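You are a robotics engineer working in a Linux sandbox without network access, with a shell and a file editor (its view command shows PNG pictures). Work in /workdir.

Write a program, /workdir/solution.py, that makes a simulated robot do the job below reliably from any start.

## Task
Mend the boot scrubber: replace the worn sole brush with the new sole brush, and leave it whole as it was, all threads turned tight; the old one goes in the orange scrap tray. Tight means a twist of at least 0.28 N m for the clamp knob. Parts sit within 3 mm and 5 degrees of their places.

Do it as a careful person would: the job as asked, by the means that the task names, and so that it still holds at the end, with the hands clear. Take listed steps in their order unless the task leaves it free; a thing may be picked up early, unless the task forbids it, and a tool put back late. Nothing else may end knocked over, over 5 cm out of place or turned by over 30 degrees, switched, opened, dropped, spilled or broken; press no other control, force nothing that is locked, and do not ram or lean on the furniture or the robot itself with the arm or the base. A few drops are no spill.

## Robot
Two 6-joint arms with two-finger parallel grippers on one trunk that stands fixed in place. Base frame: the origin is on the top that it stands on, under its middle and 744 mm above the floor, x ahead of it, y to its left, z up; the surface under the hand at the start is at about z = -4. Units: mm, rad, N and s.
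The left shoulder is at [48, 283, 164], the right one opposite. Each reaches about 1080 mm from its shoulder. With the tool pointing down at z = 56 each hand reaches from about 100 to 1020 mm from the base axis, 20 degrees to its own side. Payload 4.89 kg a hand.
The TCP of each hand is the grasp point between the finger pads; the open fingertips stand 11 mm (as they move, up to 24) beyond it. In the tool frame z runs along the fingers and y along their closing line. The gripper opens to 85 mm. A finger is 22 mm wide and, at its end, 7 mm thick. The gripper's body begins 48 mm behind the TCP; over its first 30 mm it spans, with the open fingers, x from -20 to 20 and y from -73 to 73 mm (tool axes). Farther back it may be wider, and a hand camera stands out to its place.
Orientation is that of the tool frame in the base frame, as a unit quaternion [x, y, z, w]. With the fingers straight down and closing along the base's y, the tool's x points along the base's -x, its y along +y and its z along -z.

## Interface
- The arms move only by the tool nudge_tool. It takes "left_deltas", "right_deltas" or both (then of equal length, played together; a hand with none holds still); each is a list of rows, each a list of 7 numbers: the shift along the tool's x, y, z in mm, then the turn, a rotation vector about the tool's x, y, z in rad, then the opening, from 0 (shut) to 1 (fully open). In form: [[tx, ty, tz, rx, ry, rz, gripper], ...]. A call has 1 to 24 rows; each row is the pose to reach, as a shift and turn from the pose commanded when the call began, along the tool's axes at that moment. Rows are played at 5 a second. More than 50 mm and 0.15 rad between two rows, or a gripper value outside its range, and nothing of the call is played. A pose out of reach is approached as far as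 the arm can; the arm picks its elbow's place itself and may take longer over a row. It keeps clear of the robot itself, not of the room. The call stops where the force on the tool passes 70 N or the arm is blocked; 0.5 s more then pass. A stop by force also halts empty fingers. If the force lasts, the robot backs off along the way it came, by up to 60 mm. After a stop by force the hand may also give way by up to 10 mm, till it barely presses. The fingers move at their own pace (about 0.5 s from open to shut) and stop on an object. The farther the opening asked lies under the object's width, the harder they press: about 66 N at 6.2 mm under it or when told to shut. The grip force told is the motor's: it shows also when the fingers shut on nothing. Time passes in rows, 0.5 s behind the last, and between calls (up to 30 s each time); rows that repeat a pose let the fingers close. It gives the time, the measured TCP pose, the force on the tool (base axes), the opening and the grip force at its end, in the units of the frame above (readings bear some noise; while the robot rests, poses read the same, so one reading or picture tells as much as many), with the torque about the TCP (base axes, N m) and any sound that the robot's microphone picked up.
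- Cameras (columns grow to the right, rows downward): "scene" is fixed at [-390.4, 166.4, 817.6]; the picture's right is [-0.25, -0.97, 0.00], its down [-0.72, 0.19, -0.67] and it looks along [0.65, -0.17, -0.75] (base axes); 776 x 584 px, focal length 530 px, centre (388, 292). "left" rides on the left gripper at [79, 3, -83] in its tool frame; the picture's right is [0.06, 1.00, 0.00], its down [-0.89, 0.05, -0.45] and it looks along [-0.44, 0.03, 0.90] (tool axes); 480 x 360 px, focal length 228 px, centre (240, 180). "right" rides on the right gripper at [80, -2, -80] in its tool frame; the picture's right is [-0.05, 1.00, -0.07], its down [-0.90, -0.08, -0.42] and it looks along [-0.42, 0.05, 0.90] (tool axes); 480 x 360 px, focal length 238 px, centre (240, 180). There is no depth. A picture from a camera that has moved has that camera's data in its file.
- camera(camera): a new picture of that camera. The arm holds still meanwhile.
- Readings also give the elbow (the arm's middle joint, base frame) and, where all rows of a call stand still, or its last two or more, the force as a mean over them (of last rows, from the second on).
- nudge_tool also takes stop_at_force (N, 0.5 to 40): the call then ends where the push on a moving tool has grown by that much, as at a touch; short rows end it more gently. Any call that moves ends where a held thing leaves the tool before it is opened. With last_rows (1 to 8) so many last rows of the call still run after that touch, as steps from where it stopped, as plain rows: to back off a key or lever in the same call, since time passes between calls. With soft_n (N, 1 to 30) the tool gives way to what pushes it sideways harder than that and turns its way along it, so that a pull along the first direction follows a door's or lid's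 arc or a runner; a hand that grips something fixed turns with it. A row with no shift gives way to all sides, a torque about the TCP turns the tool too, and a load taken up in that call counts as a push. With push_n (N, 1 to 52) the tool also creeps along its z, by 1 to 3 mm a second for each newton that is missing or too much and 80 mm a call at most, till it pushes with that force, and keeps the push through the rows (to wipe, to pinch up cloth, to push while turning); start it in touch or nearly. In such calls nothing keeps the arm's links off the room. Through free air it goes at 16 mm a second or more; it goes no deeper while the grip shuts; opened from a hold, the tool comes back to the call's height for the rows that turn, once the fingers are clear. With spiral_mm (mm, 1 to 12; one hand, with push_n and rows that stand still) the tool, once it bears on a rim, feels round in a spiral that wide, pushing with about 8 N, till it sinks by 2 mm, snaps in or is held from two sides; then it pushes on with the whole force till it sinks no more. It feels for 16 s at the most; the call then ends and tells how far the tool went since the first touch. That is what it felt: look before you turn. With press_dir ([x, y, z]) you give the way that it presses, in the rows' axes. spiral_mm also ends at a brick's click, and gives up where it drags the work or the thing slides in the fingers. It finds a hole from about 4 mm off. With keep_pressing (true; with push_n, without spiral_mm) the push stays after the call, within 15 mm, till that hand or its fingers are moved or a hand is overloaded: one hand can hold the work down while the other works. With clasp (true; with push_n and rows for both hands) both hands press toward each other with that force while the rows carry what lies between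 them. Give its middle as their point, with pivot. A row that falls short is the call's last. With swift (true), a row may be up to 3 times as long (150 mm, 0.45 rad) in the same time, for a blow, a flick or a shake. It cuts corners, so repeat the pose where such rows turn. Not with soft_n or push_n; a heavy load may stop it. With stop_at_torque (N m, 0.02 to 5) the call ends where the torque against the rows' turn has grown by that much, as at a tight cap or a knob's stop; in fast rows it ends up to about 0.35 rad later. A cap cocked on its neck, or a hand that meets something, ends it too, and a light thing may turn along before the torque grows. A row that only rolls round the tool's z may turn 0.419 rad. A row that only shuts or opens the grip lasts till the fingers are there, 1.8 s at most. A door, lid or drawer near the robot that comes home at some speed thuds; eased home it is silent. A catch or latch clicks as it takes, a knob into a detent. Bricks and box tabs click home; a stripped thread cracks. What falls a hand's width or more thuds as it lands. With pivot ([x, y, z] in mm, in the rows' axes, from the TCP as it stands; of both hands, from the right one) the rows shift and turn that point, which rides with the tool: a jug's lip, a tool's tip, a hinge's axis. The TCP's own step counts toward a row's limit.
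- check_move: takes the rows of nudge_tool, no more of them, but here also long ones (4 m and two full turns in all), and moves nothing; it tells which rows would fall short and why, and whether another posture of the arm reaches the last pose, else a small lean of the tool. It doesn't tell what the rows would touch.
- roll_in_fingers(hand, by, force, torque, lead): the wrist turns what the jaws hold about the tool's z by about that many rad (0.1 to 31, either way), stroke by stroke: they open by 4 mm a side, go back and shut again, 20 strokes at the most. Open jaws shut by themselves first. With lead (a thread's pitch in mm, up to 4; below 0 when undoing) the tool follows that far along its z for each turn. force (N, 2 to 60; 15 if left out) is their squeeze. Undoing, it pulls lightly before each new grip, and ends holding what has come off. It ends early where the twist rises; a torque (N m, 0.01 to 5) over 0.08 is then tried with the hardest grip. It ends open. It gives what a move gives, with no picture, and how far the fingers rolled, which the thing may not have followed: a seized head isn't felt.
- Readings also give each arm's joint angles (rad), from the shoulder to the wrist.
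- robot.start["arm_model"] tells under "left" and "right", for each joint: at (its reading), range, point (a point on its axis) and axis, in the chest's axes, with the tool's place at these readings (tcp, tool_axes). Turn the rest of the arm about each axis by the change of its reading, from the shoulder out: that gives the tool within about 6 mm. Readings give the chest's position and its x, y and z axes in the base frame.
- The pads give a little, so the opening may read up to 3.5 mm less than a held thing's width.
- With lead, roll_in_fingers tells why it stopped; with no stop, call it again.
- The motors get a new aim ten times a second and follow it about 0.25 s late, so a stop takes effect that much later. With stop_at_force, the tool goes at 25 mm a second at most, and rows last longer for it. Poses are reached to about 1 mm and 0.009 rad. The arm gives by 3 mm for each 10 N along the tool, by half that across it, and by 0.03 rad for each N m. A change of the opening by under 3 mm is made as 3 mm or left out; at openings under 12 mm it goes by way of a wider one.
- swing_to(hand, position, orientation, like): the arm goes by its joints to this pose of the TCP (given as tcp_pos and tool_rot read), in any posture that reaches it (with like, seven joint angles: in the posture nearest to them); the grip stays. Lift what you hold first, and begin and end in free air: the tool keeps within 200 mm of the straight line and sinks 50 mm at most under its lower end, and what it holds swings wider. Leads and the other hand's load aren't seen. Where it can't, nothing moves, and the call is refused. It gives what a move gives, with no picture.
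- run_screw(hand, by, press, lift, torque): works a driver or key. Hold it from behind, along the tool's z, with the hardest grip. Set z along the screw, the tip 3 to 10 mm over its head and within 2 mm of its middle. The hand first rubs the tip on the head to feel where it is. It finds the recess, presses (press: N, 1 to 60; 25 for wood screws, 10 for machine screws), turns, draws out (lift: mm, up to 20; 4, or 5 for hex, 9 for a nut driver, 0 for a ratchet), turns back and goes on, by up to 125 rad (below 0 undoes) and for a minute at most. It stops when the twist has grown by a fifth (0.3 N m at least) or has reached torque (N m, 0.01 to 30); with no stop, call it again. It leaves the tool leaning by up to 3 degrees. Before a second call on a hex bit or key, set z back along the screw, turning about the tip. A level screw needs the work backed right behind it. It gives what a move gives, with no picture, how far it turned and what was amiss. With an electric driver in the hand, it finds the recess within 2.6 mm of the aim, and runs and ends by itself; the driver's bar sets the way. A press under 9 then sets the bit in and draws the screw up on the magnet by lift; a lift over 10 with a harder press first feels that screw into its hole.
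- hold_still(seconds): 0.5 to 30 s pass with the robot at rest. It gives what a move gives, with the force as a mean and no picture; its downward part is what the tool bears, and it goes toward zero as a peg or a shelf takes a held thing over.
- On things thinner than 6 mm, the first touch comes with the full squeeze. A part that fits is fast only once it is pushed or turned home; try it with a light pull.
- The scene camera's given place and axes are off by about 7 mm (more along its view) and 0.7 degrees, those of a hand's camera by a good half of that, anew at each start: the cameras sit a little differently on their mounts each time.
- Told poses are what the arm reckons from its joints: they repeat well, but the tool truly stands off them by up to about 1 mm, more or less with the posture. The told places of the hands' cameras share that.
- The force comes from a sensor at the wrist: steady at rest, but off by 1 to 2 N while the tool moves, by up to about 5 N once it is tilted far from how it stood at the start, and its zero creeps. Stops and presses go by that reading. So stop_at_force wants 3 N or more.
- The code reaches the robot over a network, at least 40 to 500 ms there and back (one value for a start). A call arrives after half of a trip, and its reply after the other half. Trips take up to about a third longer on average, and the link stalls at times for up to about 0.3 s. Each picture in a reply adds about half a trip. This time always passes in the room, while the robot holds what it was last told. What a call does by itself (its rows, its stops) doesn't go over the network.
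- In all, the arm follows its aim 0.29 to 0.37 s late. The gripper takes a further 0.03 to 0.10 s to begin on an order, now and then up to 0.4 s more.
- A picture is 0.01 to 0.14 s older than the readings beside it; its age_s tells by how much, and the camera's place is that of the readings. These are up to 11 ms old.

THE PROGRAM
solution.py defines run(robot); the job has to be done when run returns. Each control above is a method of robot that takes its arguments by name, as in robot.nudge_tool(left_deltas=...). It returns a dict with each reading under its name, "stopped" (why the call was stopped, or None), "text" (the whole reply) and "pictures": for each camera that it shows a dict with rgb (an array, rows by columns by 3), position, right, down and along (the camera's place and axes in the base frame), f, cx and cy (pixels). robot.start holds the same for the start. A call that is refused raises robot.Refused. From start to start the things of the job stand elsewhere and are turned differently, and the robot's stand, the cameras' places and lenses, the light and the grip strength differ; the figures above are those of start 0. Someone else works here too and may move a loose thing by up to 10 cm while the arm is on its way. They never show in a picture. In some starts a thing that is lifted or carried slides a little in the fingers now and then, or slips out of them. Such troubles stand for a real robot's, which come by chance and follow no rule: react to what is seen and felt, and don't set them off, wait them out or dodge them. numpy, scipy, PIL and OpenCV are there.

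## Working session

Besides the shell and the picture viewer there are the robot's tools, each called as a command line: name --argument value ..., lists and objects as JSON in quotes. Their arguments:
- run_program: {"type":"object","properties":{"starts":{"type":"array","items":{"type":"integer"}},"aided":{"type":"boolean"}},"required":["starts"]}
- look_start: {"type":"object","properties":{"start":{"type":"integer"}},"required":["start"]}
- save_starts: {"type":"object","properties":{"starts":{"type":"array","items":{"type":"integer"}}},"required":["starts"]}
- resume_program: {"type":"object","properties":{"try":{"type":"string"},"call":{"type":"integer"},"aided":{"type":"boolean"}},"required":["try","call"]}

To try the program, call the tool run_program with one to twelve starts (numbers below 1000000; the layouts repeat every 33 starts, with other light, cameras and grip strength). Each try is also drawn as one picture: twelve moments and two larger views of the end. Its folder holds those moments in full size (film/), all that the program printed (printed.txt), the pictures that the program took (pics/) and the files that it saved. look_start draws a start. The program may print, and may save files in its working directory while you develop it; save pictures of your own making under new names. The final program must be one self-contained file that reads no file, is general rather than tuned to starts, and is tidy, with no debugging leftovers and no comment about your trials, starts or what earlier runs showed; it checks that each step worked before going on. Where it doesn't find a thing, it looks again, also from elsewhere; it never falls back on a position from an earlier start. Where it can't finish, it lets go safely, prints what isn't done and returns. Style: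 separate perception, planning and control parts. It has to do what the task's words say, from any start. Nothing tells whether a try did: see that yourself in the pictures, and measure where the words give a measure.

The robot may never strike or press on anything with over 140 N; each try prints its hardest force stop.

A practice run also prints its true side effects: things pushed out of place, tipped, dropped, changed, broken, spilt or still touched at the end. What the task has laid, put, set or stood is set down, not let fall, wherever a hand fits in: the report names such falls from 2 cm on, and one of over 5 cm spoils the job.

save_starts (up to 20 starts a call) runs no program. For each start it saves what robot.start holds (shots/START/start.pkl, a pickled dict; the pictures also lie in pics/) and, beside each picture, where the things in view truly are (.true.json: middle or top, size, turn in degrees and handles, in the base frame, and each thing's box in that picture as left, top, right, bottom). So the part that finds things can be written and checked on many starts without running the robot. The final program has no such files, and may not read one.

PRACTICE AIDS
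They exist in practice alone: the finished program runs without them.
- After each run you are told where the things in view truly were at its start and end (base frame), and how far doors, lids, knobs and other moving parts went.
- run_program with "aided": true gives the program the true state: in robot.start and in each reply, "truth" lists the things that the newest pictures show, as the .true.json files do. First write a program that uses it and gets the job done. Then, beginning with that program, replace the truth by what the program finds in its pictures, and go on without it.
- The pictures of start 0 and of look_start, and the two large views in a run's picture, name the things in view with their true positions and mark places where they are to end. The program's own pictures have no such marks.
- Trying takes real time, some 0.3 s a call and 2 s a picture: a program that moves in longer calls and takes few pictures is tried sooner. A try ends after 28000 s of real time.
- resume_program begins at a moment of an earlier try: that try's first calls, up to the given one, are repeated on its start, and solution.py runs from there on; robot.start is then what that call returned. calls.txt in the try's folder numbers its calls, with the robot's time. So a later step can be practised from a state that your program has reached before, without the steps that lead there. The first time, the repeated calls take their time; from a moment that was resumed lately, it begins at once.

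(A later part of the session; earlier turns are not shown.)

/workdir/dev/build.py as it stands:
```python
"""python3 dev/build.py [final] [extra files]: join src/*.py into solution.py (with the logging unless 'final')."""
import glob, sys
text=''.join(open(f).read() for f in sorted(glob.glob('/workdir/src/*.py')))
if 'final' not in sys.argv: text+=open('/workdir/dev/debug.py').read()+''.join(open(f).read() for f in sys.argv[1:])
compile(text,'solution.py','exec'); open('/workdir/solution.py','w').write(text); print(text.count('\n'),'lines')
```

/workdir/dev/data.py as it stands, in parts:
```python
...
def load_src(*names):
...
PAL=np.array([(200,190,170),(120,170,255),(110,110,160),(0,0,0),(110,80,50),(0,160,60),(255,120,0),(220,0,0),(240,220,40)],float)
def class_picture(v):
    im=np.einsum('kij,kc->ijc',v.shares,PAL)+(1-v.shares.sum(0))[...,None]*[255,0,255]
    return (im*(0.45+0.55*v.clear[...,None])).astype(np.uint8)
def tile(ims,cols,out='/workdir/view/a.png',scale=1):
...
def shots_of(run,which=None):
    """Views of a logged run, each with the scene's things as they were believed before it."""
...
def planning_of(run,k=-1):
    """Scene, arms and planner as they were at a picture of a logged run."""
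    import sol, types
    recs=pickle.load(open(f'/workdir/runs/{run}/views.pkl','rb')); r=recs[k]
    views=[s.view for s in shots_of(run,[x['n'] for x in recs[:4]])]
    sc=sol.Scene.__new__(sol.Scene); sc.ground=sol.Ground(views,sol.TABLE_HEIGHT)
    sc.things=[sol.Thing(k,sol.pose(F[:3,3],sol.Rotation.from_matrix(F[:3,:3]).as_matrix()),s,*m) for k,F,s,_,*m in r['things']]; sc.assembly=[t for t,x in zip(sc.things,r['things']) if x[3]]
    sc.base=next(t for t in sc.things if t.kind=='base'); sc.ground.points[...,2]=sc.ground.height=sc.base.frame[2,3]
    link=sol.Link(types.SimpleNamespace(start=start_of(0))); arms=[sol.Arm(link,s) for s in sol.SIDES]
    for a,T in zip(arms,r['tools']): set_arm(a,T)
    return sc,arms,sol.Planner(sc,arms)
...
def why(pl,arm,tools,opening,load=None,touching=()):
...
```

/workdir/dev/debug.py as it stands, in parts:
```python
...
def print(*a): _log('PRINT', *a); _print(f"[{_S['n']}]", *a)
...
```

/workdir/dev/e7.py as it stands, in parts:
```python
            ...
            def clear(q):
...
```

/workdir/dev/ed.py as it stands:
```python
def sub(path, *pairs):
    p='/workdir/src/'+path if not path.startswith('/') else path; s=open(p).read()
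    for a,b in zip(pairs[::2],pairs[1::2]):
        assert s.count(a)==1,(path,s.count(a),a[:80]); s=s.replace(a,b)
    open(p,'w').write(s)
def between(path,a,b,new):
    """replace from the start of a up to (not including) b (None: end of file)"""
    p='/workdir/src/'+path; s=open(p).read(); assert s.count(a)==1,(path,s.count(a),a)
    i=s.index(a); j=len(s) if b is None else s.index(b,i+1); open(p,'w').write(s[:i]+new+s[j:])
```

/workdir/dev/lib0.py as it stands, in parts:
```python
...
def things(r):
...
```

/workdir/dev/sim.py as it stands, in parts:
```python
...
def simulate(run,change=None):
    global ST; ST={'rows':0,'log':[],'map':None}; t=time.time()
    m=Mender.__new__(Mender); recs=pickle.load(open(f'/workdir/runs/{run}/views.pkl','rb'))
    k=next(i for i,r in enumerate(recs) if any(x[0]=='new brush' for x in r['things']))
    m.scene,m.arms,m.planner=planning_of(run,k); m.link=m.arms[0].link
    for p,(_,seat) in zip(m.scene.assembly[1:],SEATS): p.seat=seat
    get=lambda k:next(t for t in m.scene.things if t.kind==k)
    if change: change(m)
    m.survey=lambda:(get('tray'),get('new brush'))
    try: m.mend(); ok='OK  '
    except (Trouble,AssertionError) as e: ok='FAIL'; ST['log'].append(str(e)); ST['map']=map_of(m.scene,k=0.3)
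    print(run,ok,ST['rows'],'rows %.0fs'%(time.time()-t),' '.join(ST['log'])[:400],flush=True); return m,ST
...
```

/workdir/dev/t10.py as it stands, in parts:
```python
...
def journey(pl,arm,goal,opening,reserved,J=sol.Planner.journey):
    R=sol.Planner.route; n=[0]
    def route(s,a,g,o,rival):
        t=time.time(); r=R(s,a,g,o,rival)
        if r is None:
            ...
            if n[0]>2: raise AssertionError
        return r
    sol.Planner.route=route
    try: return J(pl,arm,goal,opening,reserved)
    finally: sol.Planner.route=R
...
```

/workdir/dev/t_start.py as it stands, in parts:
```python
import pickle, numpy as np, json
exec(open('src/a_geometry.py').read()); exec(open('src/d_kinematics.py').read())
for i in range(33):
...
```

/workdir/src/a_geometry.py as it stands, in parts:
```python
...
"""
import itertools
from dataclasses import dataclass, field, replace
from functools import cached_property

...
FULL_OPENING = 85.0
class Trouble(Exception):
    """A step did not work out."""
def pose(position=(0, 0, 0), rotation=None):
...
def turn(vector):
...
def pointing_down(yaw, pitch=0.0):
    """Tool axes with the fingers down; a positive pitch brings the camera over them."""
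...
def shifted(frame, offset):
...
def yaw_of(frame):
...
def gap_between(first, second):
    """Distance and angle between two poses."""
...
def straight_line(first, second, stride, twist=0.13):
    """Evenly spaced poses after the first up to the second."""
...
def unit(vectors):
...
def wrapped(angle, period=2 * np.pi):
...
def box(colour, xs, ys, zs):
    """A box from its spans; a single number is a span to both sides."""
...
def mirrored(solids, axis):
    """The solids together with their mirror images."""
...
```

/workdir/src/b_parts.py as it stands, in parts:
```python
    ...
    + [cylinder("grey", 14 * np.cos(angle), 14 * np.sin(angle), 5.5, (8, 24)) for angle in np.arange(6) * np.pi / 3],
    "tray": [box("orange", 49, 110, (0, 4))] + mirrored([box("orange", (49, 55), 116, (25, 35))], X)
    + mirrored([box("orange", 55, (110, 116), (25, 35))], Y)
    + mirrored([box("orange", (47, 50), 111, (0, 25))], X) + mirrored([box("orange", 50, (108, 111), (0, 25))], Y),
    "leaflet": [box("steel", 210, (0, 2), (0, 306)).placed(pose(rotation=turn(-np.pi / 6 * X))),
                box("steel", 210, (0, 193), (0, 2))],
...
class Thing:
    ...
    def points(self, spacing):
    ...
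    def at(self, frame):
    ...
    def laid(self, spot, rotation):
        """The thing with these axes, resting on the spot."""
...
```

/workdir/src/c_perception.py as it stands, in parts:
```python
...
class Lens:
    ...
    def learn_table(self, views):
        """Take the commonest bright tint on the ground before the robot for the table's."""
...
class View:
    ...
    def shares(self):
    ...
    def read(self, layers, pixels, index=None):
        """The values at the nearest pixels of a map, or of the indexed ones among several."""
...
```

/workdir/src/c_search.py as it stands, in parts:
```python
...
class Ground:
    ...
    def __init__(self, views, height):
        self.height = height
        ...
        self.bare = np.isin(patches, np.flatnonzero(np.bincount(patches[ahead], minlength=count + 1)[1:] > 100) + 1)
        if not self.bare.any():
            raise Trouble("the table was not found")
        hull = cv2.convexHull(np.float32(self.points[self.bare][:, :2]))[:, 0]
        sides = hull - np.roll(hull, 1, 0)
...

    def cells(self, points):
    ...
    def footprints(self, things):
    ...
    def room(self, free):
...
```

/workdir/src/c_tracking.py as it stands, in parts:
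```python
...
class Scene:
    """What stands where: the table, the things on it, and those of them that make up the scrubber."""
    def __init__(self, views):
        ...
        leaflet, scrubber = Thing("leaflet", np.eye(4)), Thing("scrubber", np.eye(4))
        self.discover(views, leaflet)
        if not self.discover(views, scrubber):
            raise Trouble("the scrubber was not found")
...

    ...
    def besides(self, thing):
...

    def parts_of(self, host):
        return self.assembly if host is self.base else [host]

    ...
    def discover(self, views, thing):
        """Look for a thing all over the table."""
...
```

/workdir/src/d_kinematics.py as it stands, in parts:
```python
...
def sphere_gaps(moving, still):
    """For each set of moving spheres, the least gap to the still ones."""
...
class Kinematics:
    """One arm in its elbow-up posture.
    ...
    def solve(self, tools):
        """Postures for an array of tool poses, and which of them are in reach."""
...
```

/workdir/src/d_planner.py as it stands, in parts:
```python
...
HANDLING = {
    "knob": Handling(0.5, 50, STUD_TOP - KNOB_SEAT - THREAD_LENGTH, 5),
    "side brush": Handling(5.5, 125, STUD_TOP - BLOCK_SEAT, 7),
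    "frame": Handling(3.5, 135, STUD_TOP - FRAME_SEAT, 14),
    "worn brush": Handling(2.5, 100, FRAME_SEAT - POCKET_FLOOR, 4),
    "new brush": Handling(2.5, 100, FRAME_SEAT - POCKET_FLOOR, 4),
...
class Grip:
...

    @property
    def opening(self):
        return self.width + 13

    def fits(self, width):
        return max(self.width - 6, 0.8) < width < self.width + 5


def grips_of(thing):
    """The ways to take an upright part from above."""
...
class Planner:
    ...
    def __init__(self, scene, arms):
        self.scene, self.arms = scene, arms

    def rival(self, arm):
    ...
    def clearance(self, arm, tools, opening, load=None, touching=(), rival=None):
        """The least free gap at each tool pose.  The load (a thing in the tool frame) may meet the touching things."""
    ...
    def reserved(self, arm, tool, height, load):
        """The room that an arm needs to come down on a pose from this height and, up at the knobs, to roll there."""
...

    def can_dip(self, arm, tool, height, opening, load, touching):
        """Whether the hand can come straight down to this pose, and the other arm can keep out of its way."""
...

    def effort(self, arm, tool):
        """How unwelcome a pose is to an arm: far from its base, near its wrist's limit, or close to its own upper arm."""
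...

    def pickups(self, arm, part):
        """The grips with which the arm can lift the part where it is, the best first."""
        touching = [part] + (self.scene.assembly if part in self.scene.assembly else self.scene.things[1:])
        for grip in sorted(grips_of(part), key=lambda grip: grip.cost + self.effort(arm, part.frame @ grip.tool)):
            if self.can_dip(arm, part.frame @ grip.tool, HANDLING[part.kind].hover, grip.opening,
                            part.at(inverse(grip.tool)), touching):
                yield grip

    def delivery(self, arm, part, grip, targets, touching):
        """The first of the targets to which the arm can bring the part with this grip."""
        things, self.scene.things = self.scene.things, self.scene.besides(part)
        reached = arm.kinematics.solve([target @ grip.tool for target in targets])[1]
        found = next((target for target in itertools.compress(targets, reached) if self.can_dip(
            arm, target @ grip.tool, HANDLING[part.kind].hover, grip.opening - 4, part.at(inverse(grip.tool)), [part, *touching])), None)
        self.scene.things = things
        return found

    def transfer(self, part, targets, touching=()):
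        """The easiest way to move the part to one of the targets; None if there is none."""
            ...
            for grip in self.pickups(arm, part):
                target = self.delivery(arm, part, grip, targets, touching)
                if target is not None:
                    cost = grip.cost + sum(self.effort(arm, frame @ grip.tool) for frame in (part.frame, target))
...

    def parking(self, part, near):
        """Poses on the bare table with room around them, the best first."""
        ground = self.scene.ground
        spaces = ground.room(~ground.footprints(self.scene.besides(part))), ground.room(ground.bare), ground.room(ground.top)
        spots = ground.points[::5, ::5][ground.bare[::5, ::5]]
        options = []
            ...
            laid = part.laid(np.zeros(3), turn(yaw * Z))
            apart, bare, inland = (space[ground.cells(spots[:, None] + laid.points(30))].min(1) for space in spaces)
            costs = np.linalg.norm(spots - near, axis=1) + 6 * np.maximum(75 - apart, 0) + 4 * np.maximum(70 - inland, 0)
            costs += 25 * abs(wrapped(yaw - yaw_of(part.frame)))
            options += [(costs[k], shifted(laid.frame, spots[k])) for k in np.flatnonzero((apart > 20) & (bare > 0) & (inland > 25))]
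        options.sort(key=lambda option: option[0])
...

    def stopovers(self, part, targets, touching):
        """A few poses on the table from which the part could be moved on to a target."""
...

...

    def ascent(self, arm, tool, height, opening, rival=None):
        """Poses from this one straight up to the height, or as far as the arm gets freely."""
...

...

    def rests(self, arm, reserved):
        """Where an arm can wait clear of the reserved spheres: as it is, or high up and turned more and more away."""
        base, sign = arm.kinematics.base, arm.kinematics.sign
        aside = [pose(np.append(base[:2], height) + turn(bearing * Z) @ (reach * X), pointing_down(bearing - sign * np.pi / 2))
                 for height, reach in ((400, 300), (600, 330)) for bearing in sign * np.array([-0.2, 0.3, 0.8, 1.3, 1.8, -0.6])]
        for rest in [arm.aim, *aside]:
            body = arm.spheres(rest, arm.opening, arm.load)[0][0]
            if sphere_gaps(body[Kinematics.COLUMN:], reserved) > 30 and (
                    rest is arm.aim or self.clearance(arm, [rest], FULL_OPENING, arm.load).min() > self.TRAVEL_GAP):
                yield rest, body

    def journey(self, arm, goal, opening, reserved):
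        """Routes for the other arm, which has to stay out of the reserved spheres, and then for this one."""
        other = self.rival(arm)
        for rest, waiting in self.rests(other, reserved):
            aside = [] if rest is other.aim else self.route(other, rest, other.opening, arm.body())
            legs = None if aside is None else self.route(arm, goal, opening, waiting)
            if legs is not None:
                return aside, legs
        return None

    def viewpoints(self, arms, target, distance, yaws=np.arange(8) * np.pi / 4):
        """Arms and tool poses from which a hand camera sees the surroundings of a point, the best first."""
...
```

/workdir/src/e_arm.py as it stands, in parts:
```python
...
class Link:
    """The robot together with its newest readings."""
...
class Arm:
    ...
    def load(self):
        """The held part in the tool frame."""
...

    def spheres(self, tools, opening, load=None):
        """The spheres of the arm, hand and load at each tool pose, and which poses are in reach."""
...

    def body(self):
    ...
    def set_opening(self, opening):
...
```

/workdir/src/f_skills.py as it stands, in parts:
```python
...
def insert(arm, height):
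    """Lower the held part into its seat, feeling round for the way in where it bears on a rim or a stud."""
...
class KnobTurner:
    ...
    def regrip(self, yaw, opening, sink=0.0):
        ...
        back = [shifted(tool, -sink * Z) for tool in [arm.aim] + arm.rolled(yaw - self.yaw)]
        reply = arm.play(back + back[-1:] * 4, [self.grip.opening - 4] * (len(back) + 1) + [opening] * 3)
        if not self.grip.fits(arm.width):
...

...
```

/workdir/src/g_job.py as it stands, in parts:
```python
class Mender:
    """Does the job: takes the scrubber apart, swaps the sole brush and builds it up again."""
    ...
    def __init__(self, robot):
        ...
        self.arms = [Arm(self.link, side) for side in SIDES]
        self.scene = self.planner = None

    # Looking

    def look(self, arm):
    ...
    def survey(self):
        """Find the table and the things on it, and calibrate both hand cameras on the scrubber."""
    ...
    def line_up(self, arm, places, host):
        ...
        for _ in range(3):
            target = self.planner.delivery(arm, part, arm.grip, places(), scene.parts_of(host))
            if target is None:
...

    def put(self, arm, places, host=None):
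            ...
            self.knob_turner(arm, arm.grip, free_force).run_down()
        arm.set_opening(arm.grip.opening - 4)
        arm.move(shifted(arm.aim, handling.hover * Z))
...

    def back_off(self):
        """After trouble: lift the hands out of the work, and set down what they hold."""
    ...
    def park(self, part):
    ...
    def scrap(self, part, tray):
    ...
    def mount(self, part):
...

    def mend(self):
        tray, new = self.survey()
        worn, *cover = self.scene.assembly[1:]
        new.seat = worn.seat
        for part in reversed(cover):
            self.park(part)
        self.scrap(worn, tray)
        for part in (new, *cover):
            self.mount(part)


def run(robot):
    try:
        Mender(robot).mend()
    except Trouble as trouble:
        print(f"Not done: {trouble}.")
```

View /workdir/view/a.png

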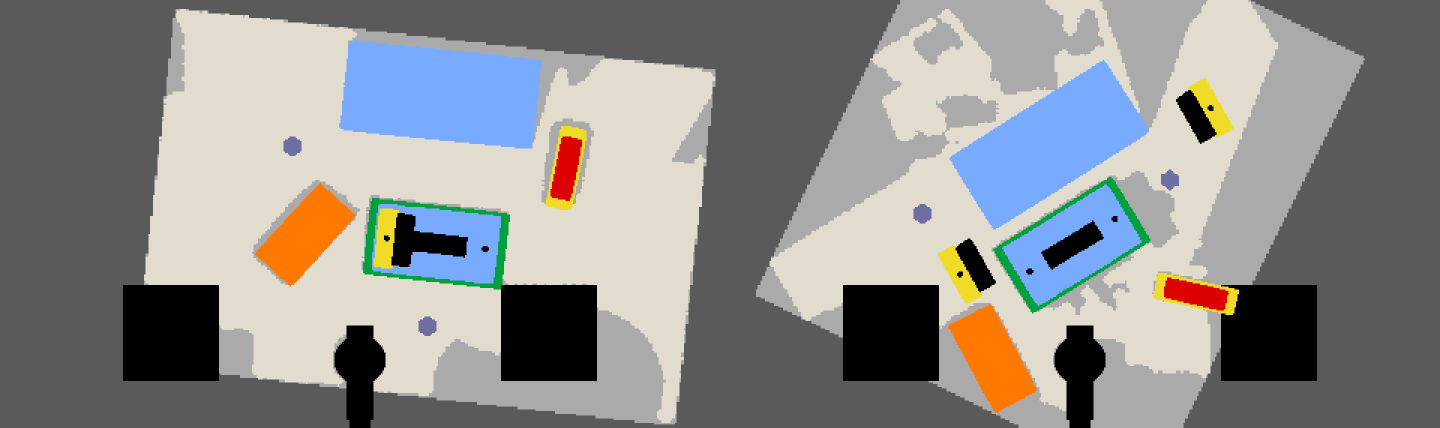

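```bash
cd /workdir && python3 - <<'E'
import sys,json; sys.path.insert(0,'dev')
from ed import *
sub('c_search.py','''        if not self.bare.any():
            raise Trouble("the table was not found")
''','''        self.fit_top()

    def end_behind(self, thing):
        """Let the table end behind a thing, since a wall there may have the table's colour."""
        self.bare &= self.points @ self.backward < (thing.points(1e3) @ self.backward).max() + 15
        self.fit_top()

    def fit_top(self):
        """Fit a rectangle round the bare parts; a wall is taken to stand at its far side."""
        if not self.bare.any():
            raise Trouble("the table was not found")
''')
sub('c_tracking.py','''        self.discover(views, leaflet)
''','''        if self.discover(views, leaflet):
            self.ground.end_behind(leaflet)
''')
between('d_planner.py','    def ascent(','    def rests(','''    def ascent(self, arm, tool, height, opening, load, rival):
        """Poses from this one straight up to the height, or as far as the arm gets freely."""
        tools = [tool] + straight_line(tool, shifted(tool, max(height - tool[2, 3], 0) * Z), 15)
        gaps = self.clearance(arm, tools, opening, load, rival=rival)
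        free = np.append(gaps >= min(self.TRAVEL_GAP, gaps[0] - 2), False)
        return tools[:free.argmin()]

    def route(self, arm, start, goal, opening, load, rival=None):
        """Three legs of tool poses to the goal: up, round by the joints, and down.  None if there is no free way."""
        hang = max(end[2, 3] - arm.spheres(end, opening, load)[0][0, Kinematics.LINKS:, 2].min() for end in (start, goal))
        lowest = self.scene.ground.height + hang + self.TRAVEL_HEIGHT * (gap_between(start, goal)[0] > 30)
        widest, best = 0.0, None
        for height in lowest + np.array([0, 50, 100, 160, 230, 310]):
            up, down = (self.ascent(arm, end, height, opening, load, rival) for end in (start, goal))
            ends = arm.kinematics.solve([up[-1], down[-1]])[0]
            length = np.abs(ends[1] - ends[0]) @ [700, 500, 400, 300, 300, 150]
            swing = list(arm.kinematics.tools(np.linspace(*ends, int(length / 18) + 2)))
            gaps = self.clearance(arm, swing, opening, load, rival=rival)
            if gaps.min() > widest:
                widest, best = gaps.min(), [up, swing, down[::-1]]
            if best and gaps.min() >= min(self.TRAVEL_GAP, gaps[0] - 1, gaps[-1] - 1):
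                break
        return best

''')
sub('d_planner.py','self.route(other, rest, other.opening, arm.body())','self.route(other, other.aim, rest, other.opening, other.load, arm.body())',
'self.route(arm, goal, opening, waiting)','self.route(arm, arm.aim, goal, opening, arm.load, waiting)')
between('d_planner.py','    def can_dip(','    def effort','''    def can_dip(self, arm, start, tool, height, opening, load, touching):
        """Whether the hand can get over this pose and straight down to it, with the other arm out of its way."""
        tools = [shifted(tool, rise * Z) for rise in np.linspace(0, height, 9)]
        return (all(self.clearance(arm, some, opening, load, touching).min() > 0.5 for some in (tools[:1], tools[1:]))
                and any(self.rests(self.rival(arm), self.reserved(arm, tool, height, load)))
                and self.route(arm, start, tools[-1], opening, load) is not None)

''')
between('d_planner.py','    def pickups(','    def transfer','''    def pickups(self, arm, part):
        """The grips with which the arm can lift the part where it is, the best first."""
        touching = self.scene.assembly if part in self.scene.assembly else self.scene.things[1:]
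        for grip in sorted(grips_of(part), key=lambda grip: grip.cost + self.effort(arm, part.frame @ grip.tool)):
            tool, height = part.frame @ grip.tool, HANDLING[part.kind].hover
            if (self.clearance(arm, [tool, shifted(tool, height * Z)], grip.width, part.at(inverse(grip.tool)), touching).min() > -4
                    and self.can_dip(arm, arm.aim, tool, height, grip.opening, None, ())):
                yield grip

    def delivery(self, arm, start, part, grip, targets, touching):
        """The first of the targets to which the arm can bring the part with this grip."""
        reached = arm.kinematics.solve([target @ grip.tool for target in targets])[1]
        with self.scene.without([part]):
            return next((target for target in itertools.compress(targets, reached) if self.can_dip(
                arm, start, target @ grip.tool, HANDLING[part.kind].hover, grip.release,
                part.at(inverse(grip.tool)), [part, *touching])), None)

''')
sub('d_planner.py','''                target = self.delivery(arm, part, grip, targets, touching)
''','''                start = shifted(part.frame @ grip.tool, HANDLING[part.kind].hover * Z)
                target = self.delivery(arm, start, part, grip, targets, touching)
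''','''    def fits(self''','''    @property
    def release(self):
        return self.width + 7

    def fits(self''','''        self.scene, self.arms = scene, arms
''','''        self.scene, self.arms, self.booked = scene, arms, {}
''','''        spaces = ground.room(~ground.footprints(self.scene.besides(part))), ground.room(ground.bare), ground.room(ground.top)
''','''        taken = self.scene.besides(part) + [other.at(frame) for other, frame in self.booked.items() if other is not part]
        spaces = ground.room(~ground.footprints(taken)), ground.room(ground.top)
''','''            apart, bare, inland = (space[ground.cells(spots[:, None] + laid.points(30))].min(1) for space in spaces)
''','''            cells = ground.cells(spots[:, None] + laid.points(30))
            bare, (apart, inland) = ground.bare[cells].mean(1), (space[cells].min(1) for space in spaces)
''','''            costs += 25 * abs(wrapped(yaw - yaw_of(part.frame)))
''','''            costs += 25 * abs(wrapped(yaw - yaw_of(part.frame))) + 1500 * (1 - bare) + np.maximum(200 - spots[:, 0], 0)
''','(apart > 20) & (bare > 0) & (inland > 25)','(apart > 12) & (bare > 0.6) & (inland > 15)',
'''    def stopovers(''','''    def book_parking(self, parts):
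        """Keep room for a stack of parts, given from the bottom up, so that the upper ones leave some for the lower."""
        for index, part in enumerate(parts):
            with self.scene.without(parts[index + 1:]):
                plan = self.transfer(part, self.parking(part, part.frame[:3, 3]))
            if plan:
                self.booked[part] = plan.target

    def stopovers(''')
sub('c_tracking.py','''    def parts_of(''','''    @contextmanager
    def without(self, things):
        """The scene as it would be with these things gone."""
        kept, self.things = self.things, [thing for thing in self.things if thing not in things]
        yield
        self.things = kept

    def parts_of(''')
sub('a_geometry.py','import itertools\n','import itertools\nfrom contextlib import contextmanager\n')
sub('g_job.py','delivery(arm, part, arm.grip','delivery(arm, arm.aim, part, arm.grip','arm.set_opening(arm.grip.opening - 4)','arm.set_opening(arm.grip.release)',
'''        for part in reversed(cover):
            self.park(part)
''','''        self.planner.book_parking(cover)
        for part in reversed(cover):
            self.park(part)
            self.planner.booked.pop(part, None)
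''')
sub('f_skills.py','[self.grip.opening - 4]','[self.grip.release]')
s=open('dev/data.py').read()
s=s.replace("    link=sol.Link(","    for t in sc.things:\n        if t.kind=='leaflet': sc.ground.end_behind(t)\n    link=sol.Link(")
open('dev/data.py','w').write(s)
E
timeout 550 python3 dev/sim.py runs/022_start[256] runs/023_*
```

```text
022_start2 OK   734 rows 8s kn:l (5.6) kn:l (5.6) si:r si:l fr:r wo:l ne:r fr:r si:l si:r kn:l (5.6) kn:l (5.6)
022_start5 OK   633 rows 9s kn:r (5.6) kn:r (5.6) si:r si:l fr:r wo:l ne:l fr:r si:l si:r kn:r (5.6) kn:r (5.6)
022_start6 OK   689 rows 10s kn:r (5.6) kn:r (5.6) si:r si:r fr:r wo:r ne:l200 fr:l si:r si:r kn:r (5.6) kn:r (5.6)
023_start0 FAIL 310 rows 37s kn:r (5.6) kn:r (5.6) si:r si:r fr:l the worn brush could not be moved to its place
023_start10 OK   588 rows 8s kn:r (5.6) kn:r (5.6) si:r si:r fr:l wo:r ne:l200 fr:l si:r si:r kn:r (5.6) kn:r (5.6)
023_start12 OK   668 rows 10s kn:r (5.6) kn:l (5.6) si:r si:r fr:l wo:l ne:r fr:l si:r si:r kn:l (5.6) kn:r (5.6)
023_start14 FAIL 330 rows 37s kn:r (5.6) kn:r (5.6) si:r si:r fr:l the worn brush could not be moved to its place
023_start19 OK   675 rows 9s kn:r (5.6) kn:l (5.6) si:r si:l fr:r96 wo:l ne:l fr:r96 si:l si:r kn:l (5.6) kn:r (5.6)
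023_start22 OK   712 rows 15s kn:r (5.6) kn:l (5.6) si:r si:l fr:r wo:r ne:r100 fr:r si:l si:r kn:l (5.6) kn:r (5.6)
023_start24 OK   696 rows 9s kn:r (5.6) kn:l (5.6) si:r si:l fr:r wo:l ne:r fr:r si:l si:r kn:l (5.6) kn:r (5.6)
023_start25 OK   753 rows 11s kn:r (5.6) kn:l (5.6) si:r si:r fr:l wo:l ne:r fr:l si:l si:r kn:l (5.6) kn:r (5.6)
023_start29 FAIL 324 rows 52s kn:r (5.6) kn:l (5.6) si:r si:l fr:r96 the worn brush could not be moved to its place
023_start3 OK   733 rows 21s kn:r (5.6) kn:l (5.6) si:r si:l fr:l96 wo:l ne:l fr:l96 si:l si:r kn:l (5.6) kn:r (5.6)
023_start4 OK   583 rows 10s kn:r (5.6) kn:l (5.6) si:r si:l fr:r96 wo:l ne:r fr:r96 si:l si:r kn:l (5.6) kn:r (5.6)
023_start8 FAIL 266 rows 58s kn:r (5.6) kn:l (5.6) si:r si:l fr:l the worn brush could not be moved to its place
```

View /workdir/view/a.png

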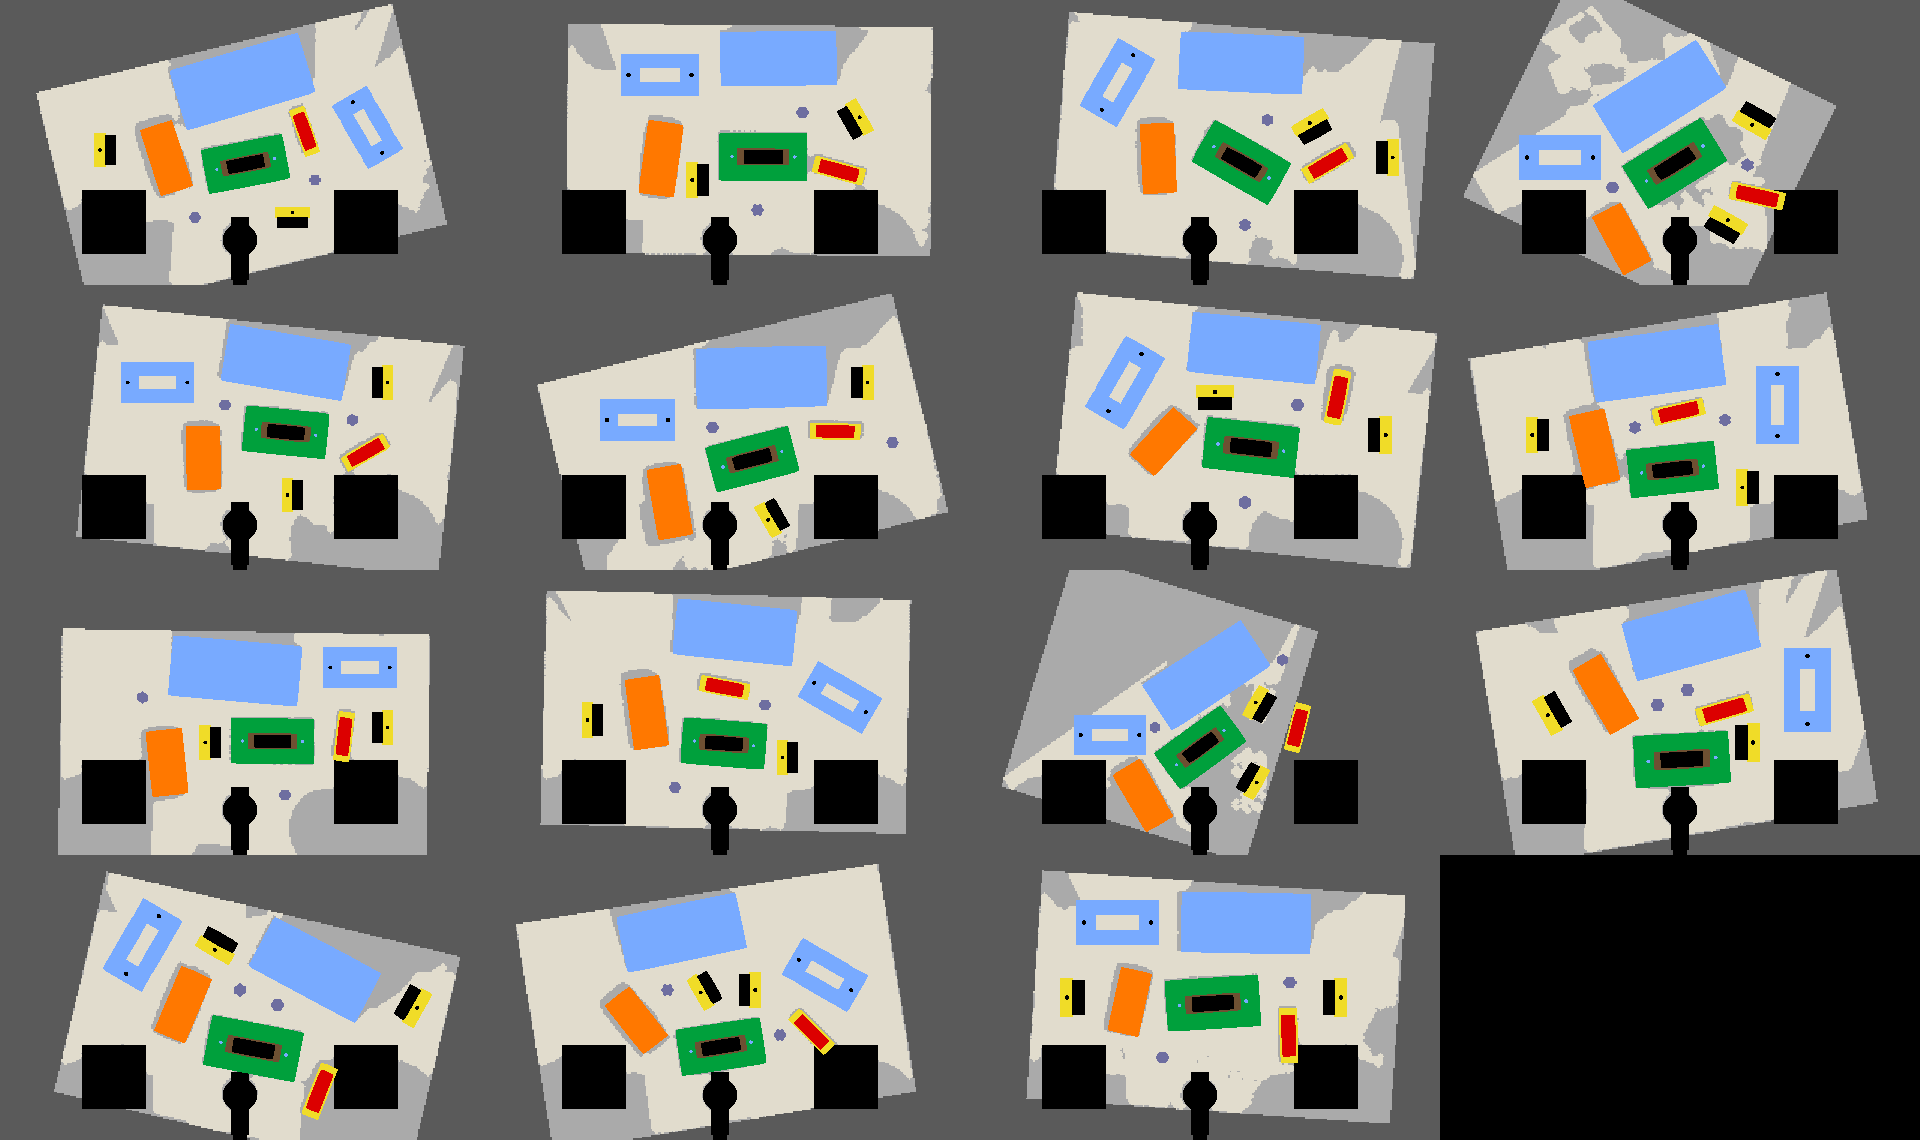

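```bash
cd /workdir && cat > dev/t8.py <<'E'
import sys; sys.path.insert(0,'dev')
from data import *
globals().update(load_src())
ims=[]
for run in ('023_start0','023_start25'):
    S=shots_of(run,(3,4,6,7))
    ims+=[s.view.image for s in S]+[class_picture(s.view) for s in S]
tile(ims,4,scale=0.8)
for d in sorted(glob.glob('runs/023_*')):
    R=pickle.load(open(d+'/views.pkl','rb')); t=[x for x in R[-1]['things'] if x[0]=='tray'][0]
    tr=[x for r in R for x in r['truth'] if x['name']=='scrap tray'][0]
    print(d[-7:],round(110*t[2]-tr['size'][0],1),round(232*t[2]*(1+t[5])-tr['size'][1],1),tr['size'],end='; ')
E
python3 dev/t8.py
```

```text
_start0 -2.8 -3.3 [106.0, 219.0, 33.0]; start10 -0.3 -4.7 [110.0, 214.0, 36.0]; start12 -6.9 -5.8 [119.0, 239.0, 33.0]; start14 0.6 -3.0 [104.0, 213.0, 36.0]; start19 0.3 -3.3 [115.0, 244.0, 37.0]; start22 -1.8 -4.2 [118.0, 218.0, 36.0]; start24 -0.6 -4.2 [112.0, 236.0, 36.0]; start25 -4.1 -3.5 [107.0, 223.0, 35.0]; start29 -0.4 -2.3 [106.0, 249.0, 35.0]; _start3 -0.4 -4.2 [107.0, 235.0, 35.0]; _start4 -1.6 -10.2 [102.0, 214.0, 33.0]; _start8 -6.3 -6.4 [107.0, 218.0, 33.0]; 
```

View /workdir/view/a.png

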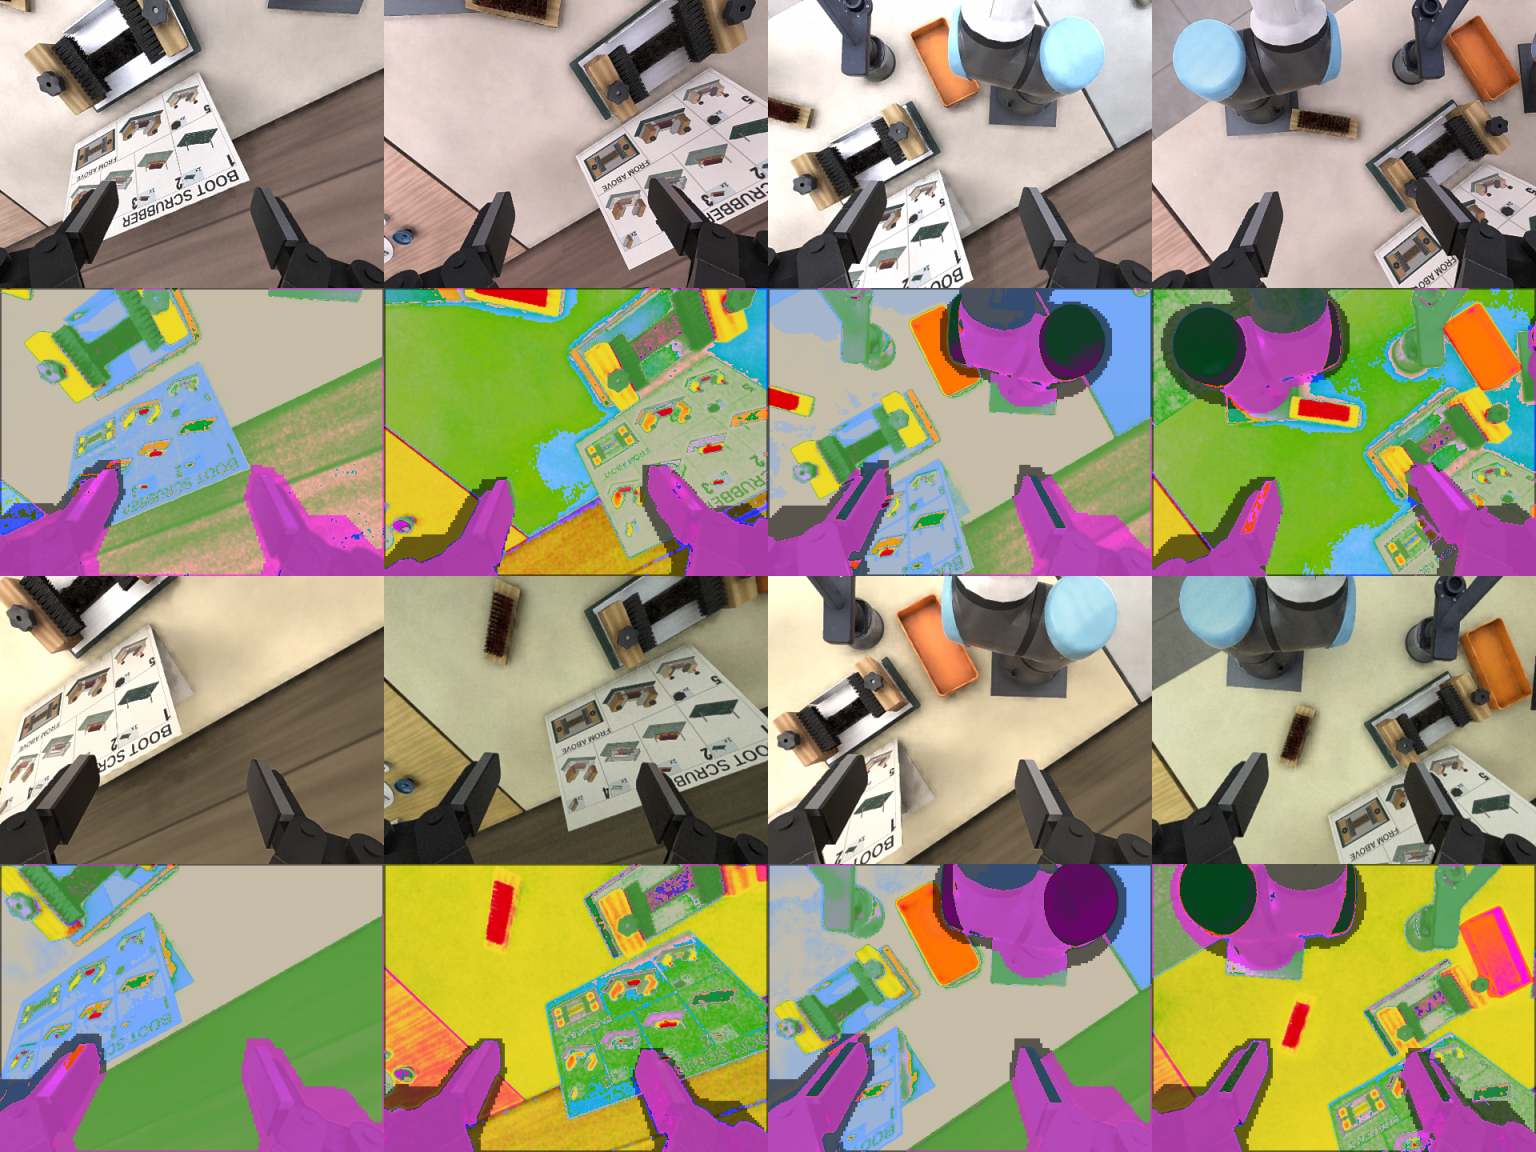

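```bash
cd /workdir && python3 - <<'E'
import sys,json; sys.path.insert(0,'dev')
from ed import *
sub('c_search.py','''        self.fit_top()

    def end_behind(self, thing):
        """Let the table end behind a thing, since a wall there may have the table's colour."""
        self.bare &= self.points @ self.backward < (thing.points(1e3) @ self.backward).max() + 15
        self.fit_top()
''','''        self.fit_top()
''')
sub('c_tracking.py','''        if self.discover(views, leaflet):
            self.ground.end_behind(leaflet)
''','''        self.discover(views, leaflet)
''')
sub('/workdir/dev/data.py',"    for t in sc.things:\n        if t.kind=='leaflet': sc.ground.end_behind(t)\n","",
"    sc=sol.Scene.__new__(sol.Scene);","    for v in views: v.lens.learn_table(views[views.index(v)%2::2])\n    sc=sol.Scene.__new__(sol.Scene);",
"    im=np.einsum('kij,kc->ijc',v.shares,PAL)+(1-v.shares.sum(0))","    import sol; sh=np.tensordot(np.linalg.inv(sol.KINSHIP),v.shares,1)\n    im=np.einsum('kij,kc->ijc',sh,PAL)+(1-sh.sum(0))")
between('b_parts.py','    "tray": [','    "leaflet"','''    "tray": [box("orange", 50, 110, (0, 4))]
    + mirrored([box("orange", (52, 55), 116, (25, 35)), box("orange", (51, 52), 111, (3, 25))], X)
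    + mirrored([box("orange", 55, (112, 116), (25, 35)), box("orange", 52, (110, 111), (3, 25))], Y),
''')
E
cat > dev/t11.py <<'E'
import sys; sys.path.insert(0,'dev')
from data import *
globals().update(load_src())
for run in ('023_start0','023_start25'):
    sc,arms,pl=planning_of(run); a=arms[1]
    for yaw in (1.2,1.6,2.0,-1.2,-1.6,-2.0):
        R=pointing_down(yaw,0.2); eye=sc.base.middle-R@unit(np.array([-0.3,0,0.95]))*240; T=pose(eye-R@(80,0,-81),R)
        print(run,yaw,why(pl,a,[T],85),pl.journey(a,T,85,a.spheres(T,85)[0][0]) is not None, pl.route(a,a.aim,T,85,None) is not None,len(list(pl.rests(arms[0],a.spheres(T,85)[0][0]))))
E
python3 dev/t11.py;  timeout 550 python3 dev/sim.py runs/023_start{0,14,25,29,8}
```

```text
023_start0 1.2 {} True True 4
023_start0 1.6 {} True True 4
023_start0 2.0 {} True True 4
023_start0 -1.2 {} True True 4
023_start0 -1.6 {} True True 4
023_start0 -2.0 {} True True 4
023_start25 1.2 {} True True 3
023_start25 1.6 {} True True 3
023_start25 2.0 {} True True 3
023_start25 -1.2 {} True True 3
023_start25 -1.6 {} True True 3
023_start25 -2.0 {} True True 3
023_start0 OK   645 rows 11s kn:r (5.6) kn:l (5.6) si:r si:l fr:r wo:l ne:r100 fr:r si:l si:r kn:l (5.6) kn:r (5.6)
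023_start14 FAIL 588 rows 69s kn:r (5.6) kn:r (5.6) si:r si:r fr:l wo:r ne:r fr:l si:r [Trying again: there is no free way for the right arm.] [Trying again: there is no free way for the right arm.] [Trying again: there is no free way for the right arm.] [Trying again: there is no free way for the right arm.] [Trying again: there is no free way for the right arm.] [Trying again: there is no free way for the right arm.] [Trying
023_start25 OK   656 rows 9s kn:r (5.6) kn:l (5.6) si:r si:l fr:l wo:l ne:r fr:r216 si:l si:r kn:l (5.6) kn:r (5.6)
023_start29 OK   706 rows 11s kn:r (5.6) kn:l (5.6) si:r si:l fr:r96 wo:l ne:r fr:r96 si:l si:r kn:l (5.6) kn:r (5.6)
023_start8 OK   596 rows 18s kn:r (5.6) kn:l (5.6) si:r si:l fr:l wo:l ne:l fr:l si:l si:r kn:l (5.6) kn:r (5.6)
```

```bash
cd /workdir && python3 - <<'E'
import sys; sys.path.insert(0,'dev')
from ed import *
sub('/workdir/dev/t10.py','def route(s,a,g,o,rival):','def route(s,a,st,g,o,load,rival=None):','R(s,a,g,o,rival)','R(s,a,st,g,o,load,rival)',"    try: return J(","    print('journey',arm.side,goal[:3,3],len(list(pl.rests(pl.rival(arm),reserved))))\n    try: return J(")
E
timeout 200 python3 dev/t10.py 023_start14 | sed 's/\(\.[0-9]\)[0-9]*/\1/g' | tail -7
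```

```text
journey left [ 187. -161.  193.] 5
journey right [443. -50. 213.] 13
journey right [271. -60. 244.] 12
no route left None [ 187. -161.  193.] [354. 360. 400.] [[-64.6, 15.4, 95.2, -1.1e-82, 9.1e-84, 31.6], [15.0, -29.3, 103.4, 0.0, 0.0, 116.5]] [ 5. 30.] {} {} 0.5s
no route left None [ 187. -161.  193.] [347. 509. 400.] [[-64.6, 15.4, 95.2, -1.1e-82, 9.1e-84, 31.6], [43.7, -29.3, 103.4, 0.0, 0.0, 116.5]] [ 5. 30.] {} {} 0.7s
no route left None [ 187. -161.  193.] [269. 635. 400.] [[-64.6, 15.4, 95.2, -1.1e-82, 9.1e-84, 31.6], [72.3, -29.3, 103.4, 0.0, 0.0, 116.5]] [ 5. 30.] {} {} 0.8s
023_start14 FAIL 556 rows 17s kn:r (5.6) kn:r (5.6) si:r si:r fr:l wo:r ne:r fr:l si:r 
```

```bash
cd /workdir && python3 - <<'E'
import sys; sys.path.insert(0,'dev')
from ed import *
between('d_planner.py','    def rests(','    def viewpoints','''    def rests(self, arm, reserved):
        """Poses in which an arm can wait, high up and clear of the reserved spheres, each with the arm's own spheres."""
        base, sign = arm.kinematics.base, arm.kinematics.sign
        rests = [pose(np.append(base[:2], height) + turn(bearing * Z) @ (reach * X), pointing_down(bearing - sign * np.pi / 4))
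                 for height, reach in ((400, 300), (600, 330)) for bearing in sign * np.array([-0.2, 0.3, 0.8, 1.3, 1.8, -0.6])]
        for rest in sorted(rests, key=lambda rest: not arm.is_at(rest)):
            body = arm.spheres(rest, arm.opening, arm.load)[0][0]
            if (sphere_gaps(body[Kinematics.COLUMN:], reserved) > 30
                    and self.clearance(arm, [rest], FULL_OPENING, arm.load).min() > self.TRAVEL_GAP):
                yield rest, body

    def journey(self, arm, goal, opening, reserved):
        """Routes for the other arm, which has to stay out of the reserved spheres, and then for this one."""
        other = self.rival(arm)
        for rest, waiting in self.rests(other, reserved):
            aside = [] if other.is_at(rest) else self.route(other, other.aim, rest, other.opening, other.load, arm.body())
            legs = None if aside is None else self.route(arm, arm.aim, goal, opening, arm.load, waiting)
            if legs is not None:
                return aside, legs
        return None

''')
sub('e_arm.py','''    def spheres(self''','''    def is_at(self, tool):
        return np.dot(gap_between(self.aim, tool), (1, 100)) < 5

    def spheres(self''')
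sub('d_planner.py','6 * np.maximum(75 - apart, 0)','9 * np.maximum(80 - apart, 0)')
between('g_job.py','    def mend(',None,'''    def mend(self):
        tray, new = self.survey()
        worn, *cover = self.scene.assembly[1:]
        new.seat = worn.seat
        self.planner.book_parking(cover)
        for part in reversed(cover):
            self.park(part)
            self.planner.booked.pop(part, None)
        self.to_do.pop(0)
        self.scrap(worn, tray)
        self.to_do.pop(0)
        self.mount(new)
        self.to_do.pop(0)
        for part in cover:
            self.mount(part)
        self.to_do.pop(0)

    def withdraw(self):
        """Set down whatever is held, and lift the hands clear."""
        for _ in range(3 if self.planner else 0):
            try:
                return self.back_off()
            except Trouble as trouble:
                print(f"While letting go: {trouble}.")


def run(robot):
    mender = Mender(robot)
    try:
        mender.mend()
    except Trouble as trouble:
        print(f"Stopped because {trouble}. Not done: {'; '.join(mender.to_do)}.")
    mender.withdraw()
''')
sub('g_job.py','''        self.scene = self.planner = None
''','''        self.scene = self.planner = None
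        self.to_do = ["take the scrubber apart", "put the worn brush in the tray", "fit the new brush",
                      "put the scrubber together and tighten the knobs"]
''')
E
timeout 550 python3 dev/sim.py runs/022_start[256] runs/023_* | cut -c1-150; python3 dev/build.py
```

```text
1681 lines
Traceback (most recent call last):
  File "/workdir/dev/sim.py", line 40, in <module>
    maps=[simulate(r.split('/')[-1])[1]['map'] for r in sys.argv[1:] if r[0]!='-']
          ~~~~~~~~^^^^^^^^^^^^^^^^^^
  File "/workdir/dev/sim.py", line 36, in simulate
    try: m.mend(); ok='OK  '
         ~~~~~~^^
  File "/workdir/src/g_job.py", line 214, in mend
    self.to_do.pop(0)
    ^^^^^^^^^^
AttributeError: 'Mender' object has no attribute 'to_do'
```

```bash
cd /workdir && sed -i 's/m=Mender.__new__(Mender);/m=Mender.__new__(Mender); m.to_do=[0]*9;/' dev/sim.py && (timeout 550 python3 dev/sim.py runs/022_start[256] runs/023_start{0,1}* | cut -c1-150 & timeout 550 python3 dev/sim.py runs/023_start[2-9]* | cut -c1-150; wait)
```

```text
022_start2 OK   892 rows 10s kn:l (5.6) kn:l (5.6) si:r si:l fr:r wo:l ne:r fr:r si:l si:r kn:l (5.6) kn:l (5.6)
022_start5 OK   672 rows 11s kn:r (5.6) kn:r (5.6) si:r si:l fr:r wo:l ne:l fr:r si:l si:r kn:r (5.6) kn:r (5.6)
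022_start6 OK   805 rows 13s kn:r (5.6) kn:r (5.6) si:r si:l fr:l wo:r ne:l200 fr:l si:l si:r kn:r (5.6) kn:r (5.6)
023_start0 FAIL 394 rows 13s kn:r (5.6) kn:r (5.6) [Trying again: there is no free way for the right arm.] kn:r [Trying again: there is no free way fo
023_start10 OK   717 rows 10s kn:r (5.6) kn:l (5.6) si:r si:r fr:l wo:r ne:l200 fr:l si:r si:r kn:l (5.6) kn:r (5.6)
023_start12 OK   736 rows 13s kn:r (5.6) kn:l (5.6) si:r si:r fr:l wo:l ne:r fr:l si:r si:r kn:l (5.6) kn:r (5.6)
023_start14 OK   733 rows 17s kn:r (5.6) kn:r (5.6) si:r si:l fr:l wo:r ne:r fr:l si:r si:r kn:r (5.6) kn:r (5.6)
023_start19 OK   839 rows 12s kn:r (5.6) kn:r (5.6) si:l si:l fr:r96 wo:l ne:l fr:r96 si:l si:r kn:r (5.6) kn:r (5.6)
023_start22 OK   755 rows 18s kn:r (5.6) kn:l (5.6) si:r si:l fr:r wo:r ne:r100 fr:r si:l si:r kn:l (5.6) kn:r (5.6)
023_start24 OK   809 rows 10s kn:r (5.6) kn:l (5.6) si:l si:l fr:r wo:l ne:r fr:r si:l si:r kn:l (5.6) kn:r (5.6)
023_start25 OK   683 rows 12s kn:r (5.6) kn:r (5.6) si:r si:l fr:r wo:l ne:r fr:r si:l si:r kn:r (5.6) kn:r (5.6)
023_start29 OK   780 rows 13s kn:l (5.6) kn:l (5.6) si:r si:l fr:r96 wo:l ne:r fr:r96 si:l si:r kn:l (5.6) kn:l (5.6)
023_start3 OK   779 rows 23s kn:r (5.6) kn:l (5.6) si:r si:l fr:l96 wo:l ne:l fr:l96 si:l si:r kn:l (5.6) kn:r (5.6)
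023_start4 OK   704 rows 11s kn:r (5.6) kn:l (5.6) si:r si:l fr:r96 wo:l ne:r fr:r96 si:l si:r kn:l (5.6) kn:r (5.6)
023_start8 OK   677 rows 18s kn:r (5.6) kn:l (5.6) si:r si:l fr:l wo:l ne:l fr:l si:l si:r kn:l (5.6) kn:r (5.6)
```

```bash
cd /workdir && python3 - <<'E'
import sys; sys.path.insert(0,'dev')
from ed import *
sub('d_planner.py','''        return (all(self.clearance(arm, some, opening, load, touching).min() > 0.5 for some in (tools[:1], tools[1:]))
                and any(self.rests(self.rival(arm), self.reserved(arm, tool, height, load)))
                and self.route(arm, start, tools[-1], opening, load) is not None)
''','''        if any(self.clearance(arm, some, opening, load, touching).min() < 0.5 for some in (tools[:1], tools[1:])):
            return False
        rests = itertools.islice(self.rests(self.rival(arm), self.reserved(arm, tool, height, load)), 4)
        return any(self.route(arm, start, tools[-1], opening, load, waiting) for _, waiting in rests)
''','def route(self, arm, start, goal, opening, load, rival=None)','def route(self, arm, start, goal, opening, load, rival)')
E
timeout 550 python3 dev/sim.py runs/023_start{0,14,3} | cut -c1-250; python3 dev/build.py
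```

```text
023_start0 FAIL 394 rows 17s kn:r (5.6) kn:r (5.6) [Trying again: there is no free way for the right arm.] kn:r [Trying again: there is no free way for the right arm.] kn:r [Trying again: there is no free way for the right arm.] kn:r [Trying again: t
023_start14 OK   733 rows 33s kn:r (5.6) kn:r (5.6) si:r si:l fr:l wo:r ne:r fr:l si:r si:r kn:r (5.6) kn:r (5.6)
023_start3 OK   779 rows 87s kn:r (5.6) kn:l (5.6) si:r si:l fr:l96 wo:l ne:l fr:l96 si:l si:r kn:l (5.6) kn:r (5.6)
1682 lines
```

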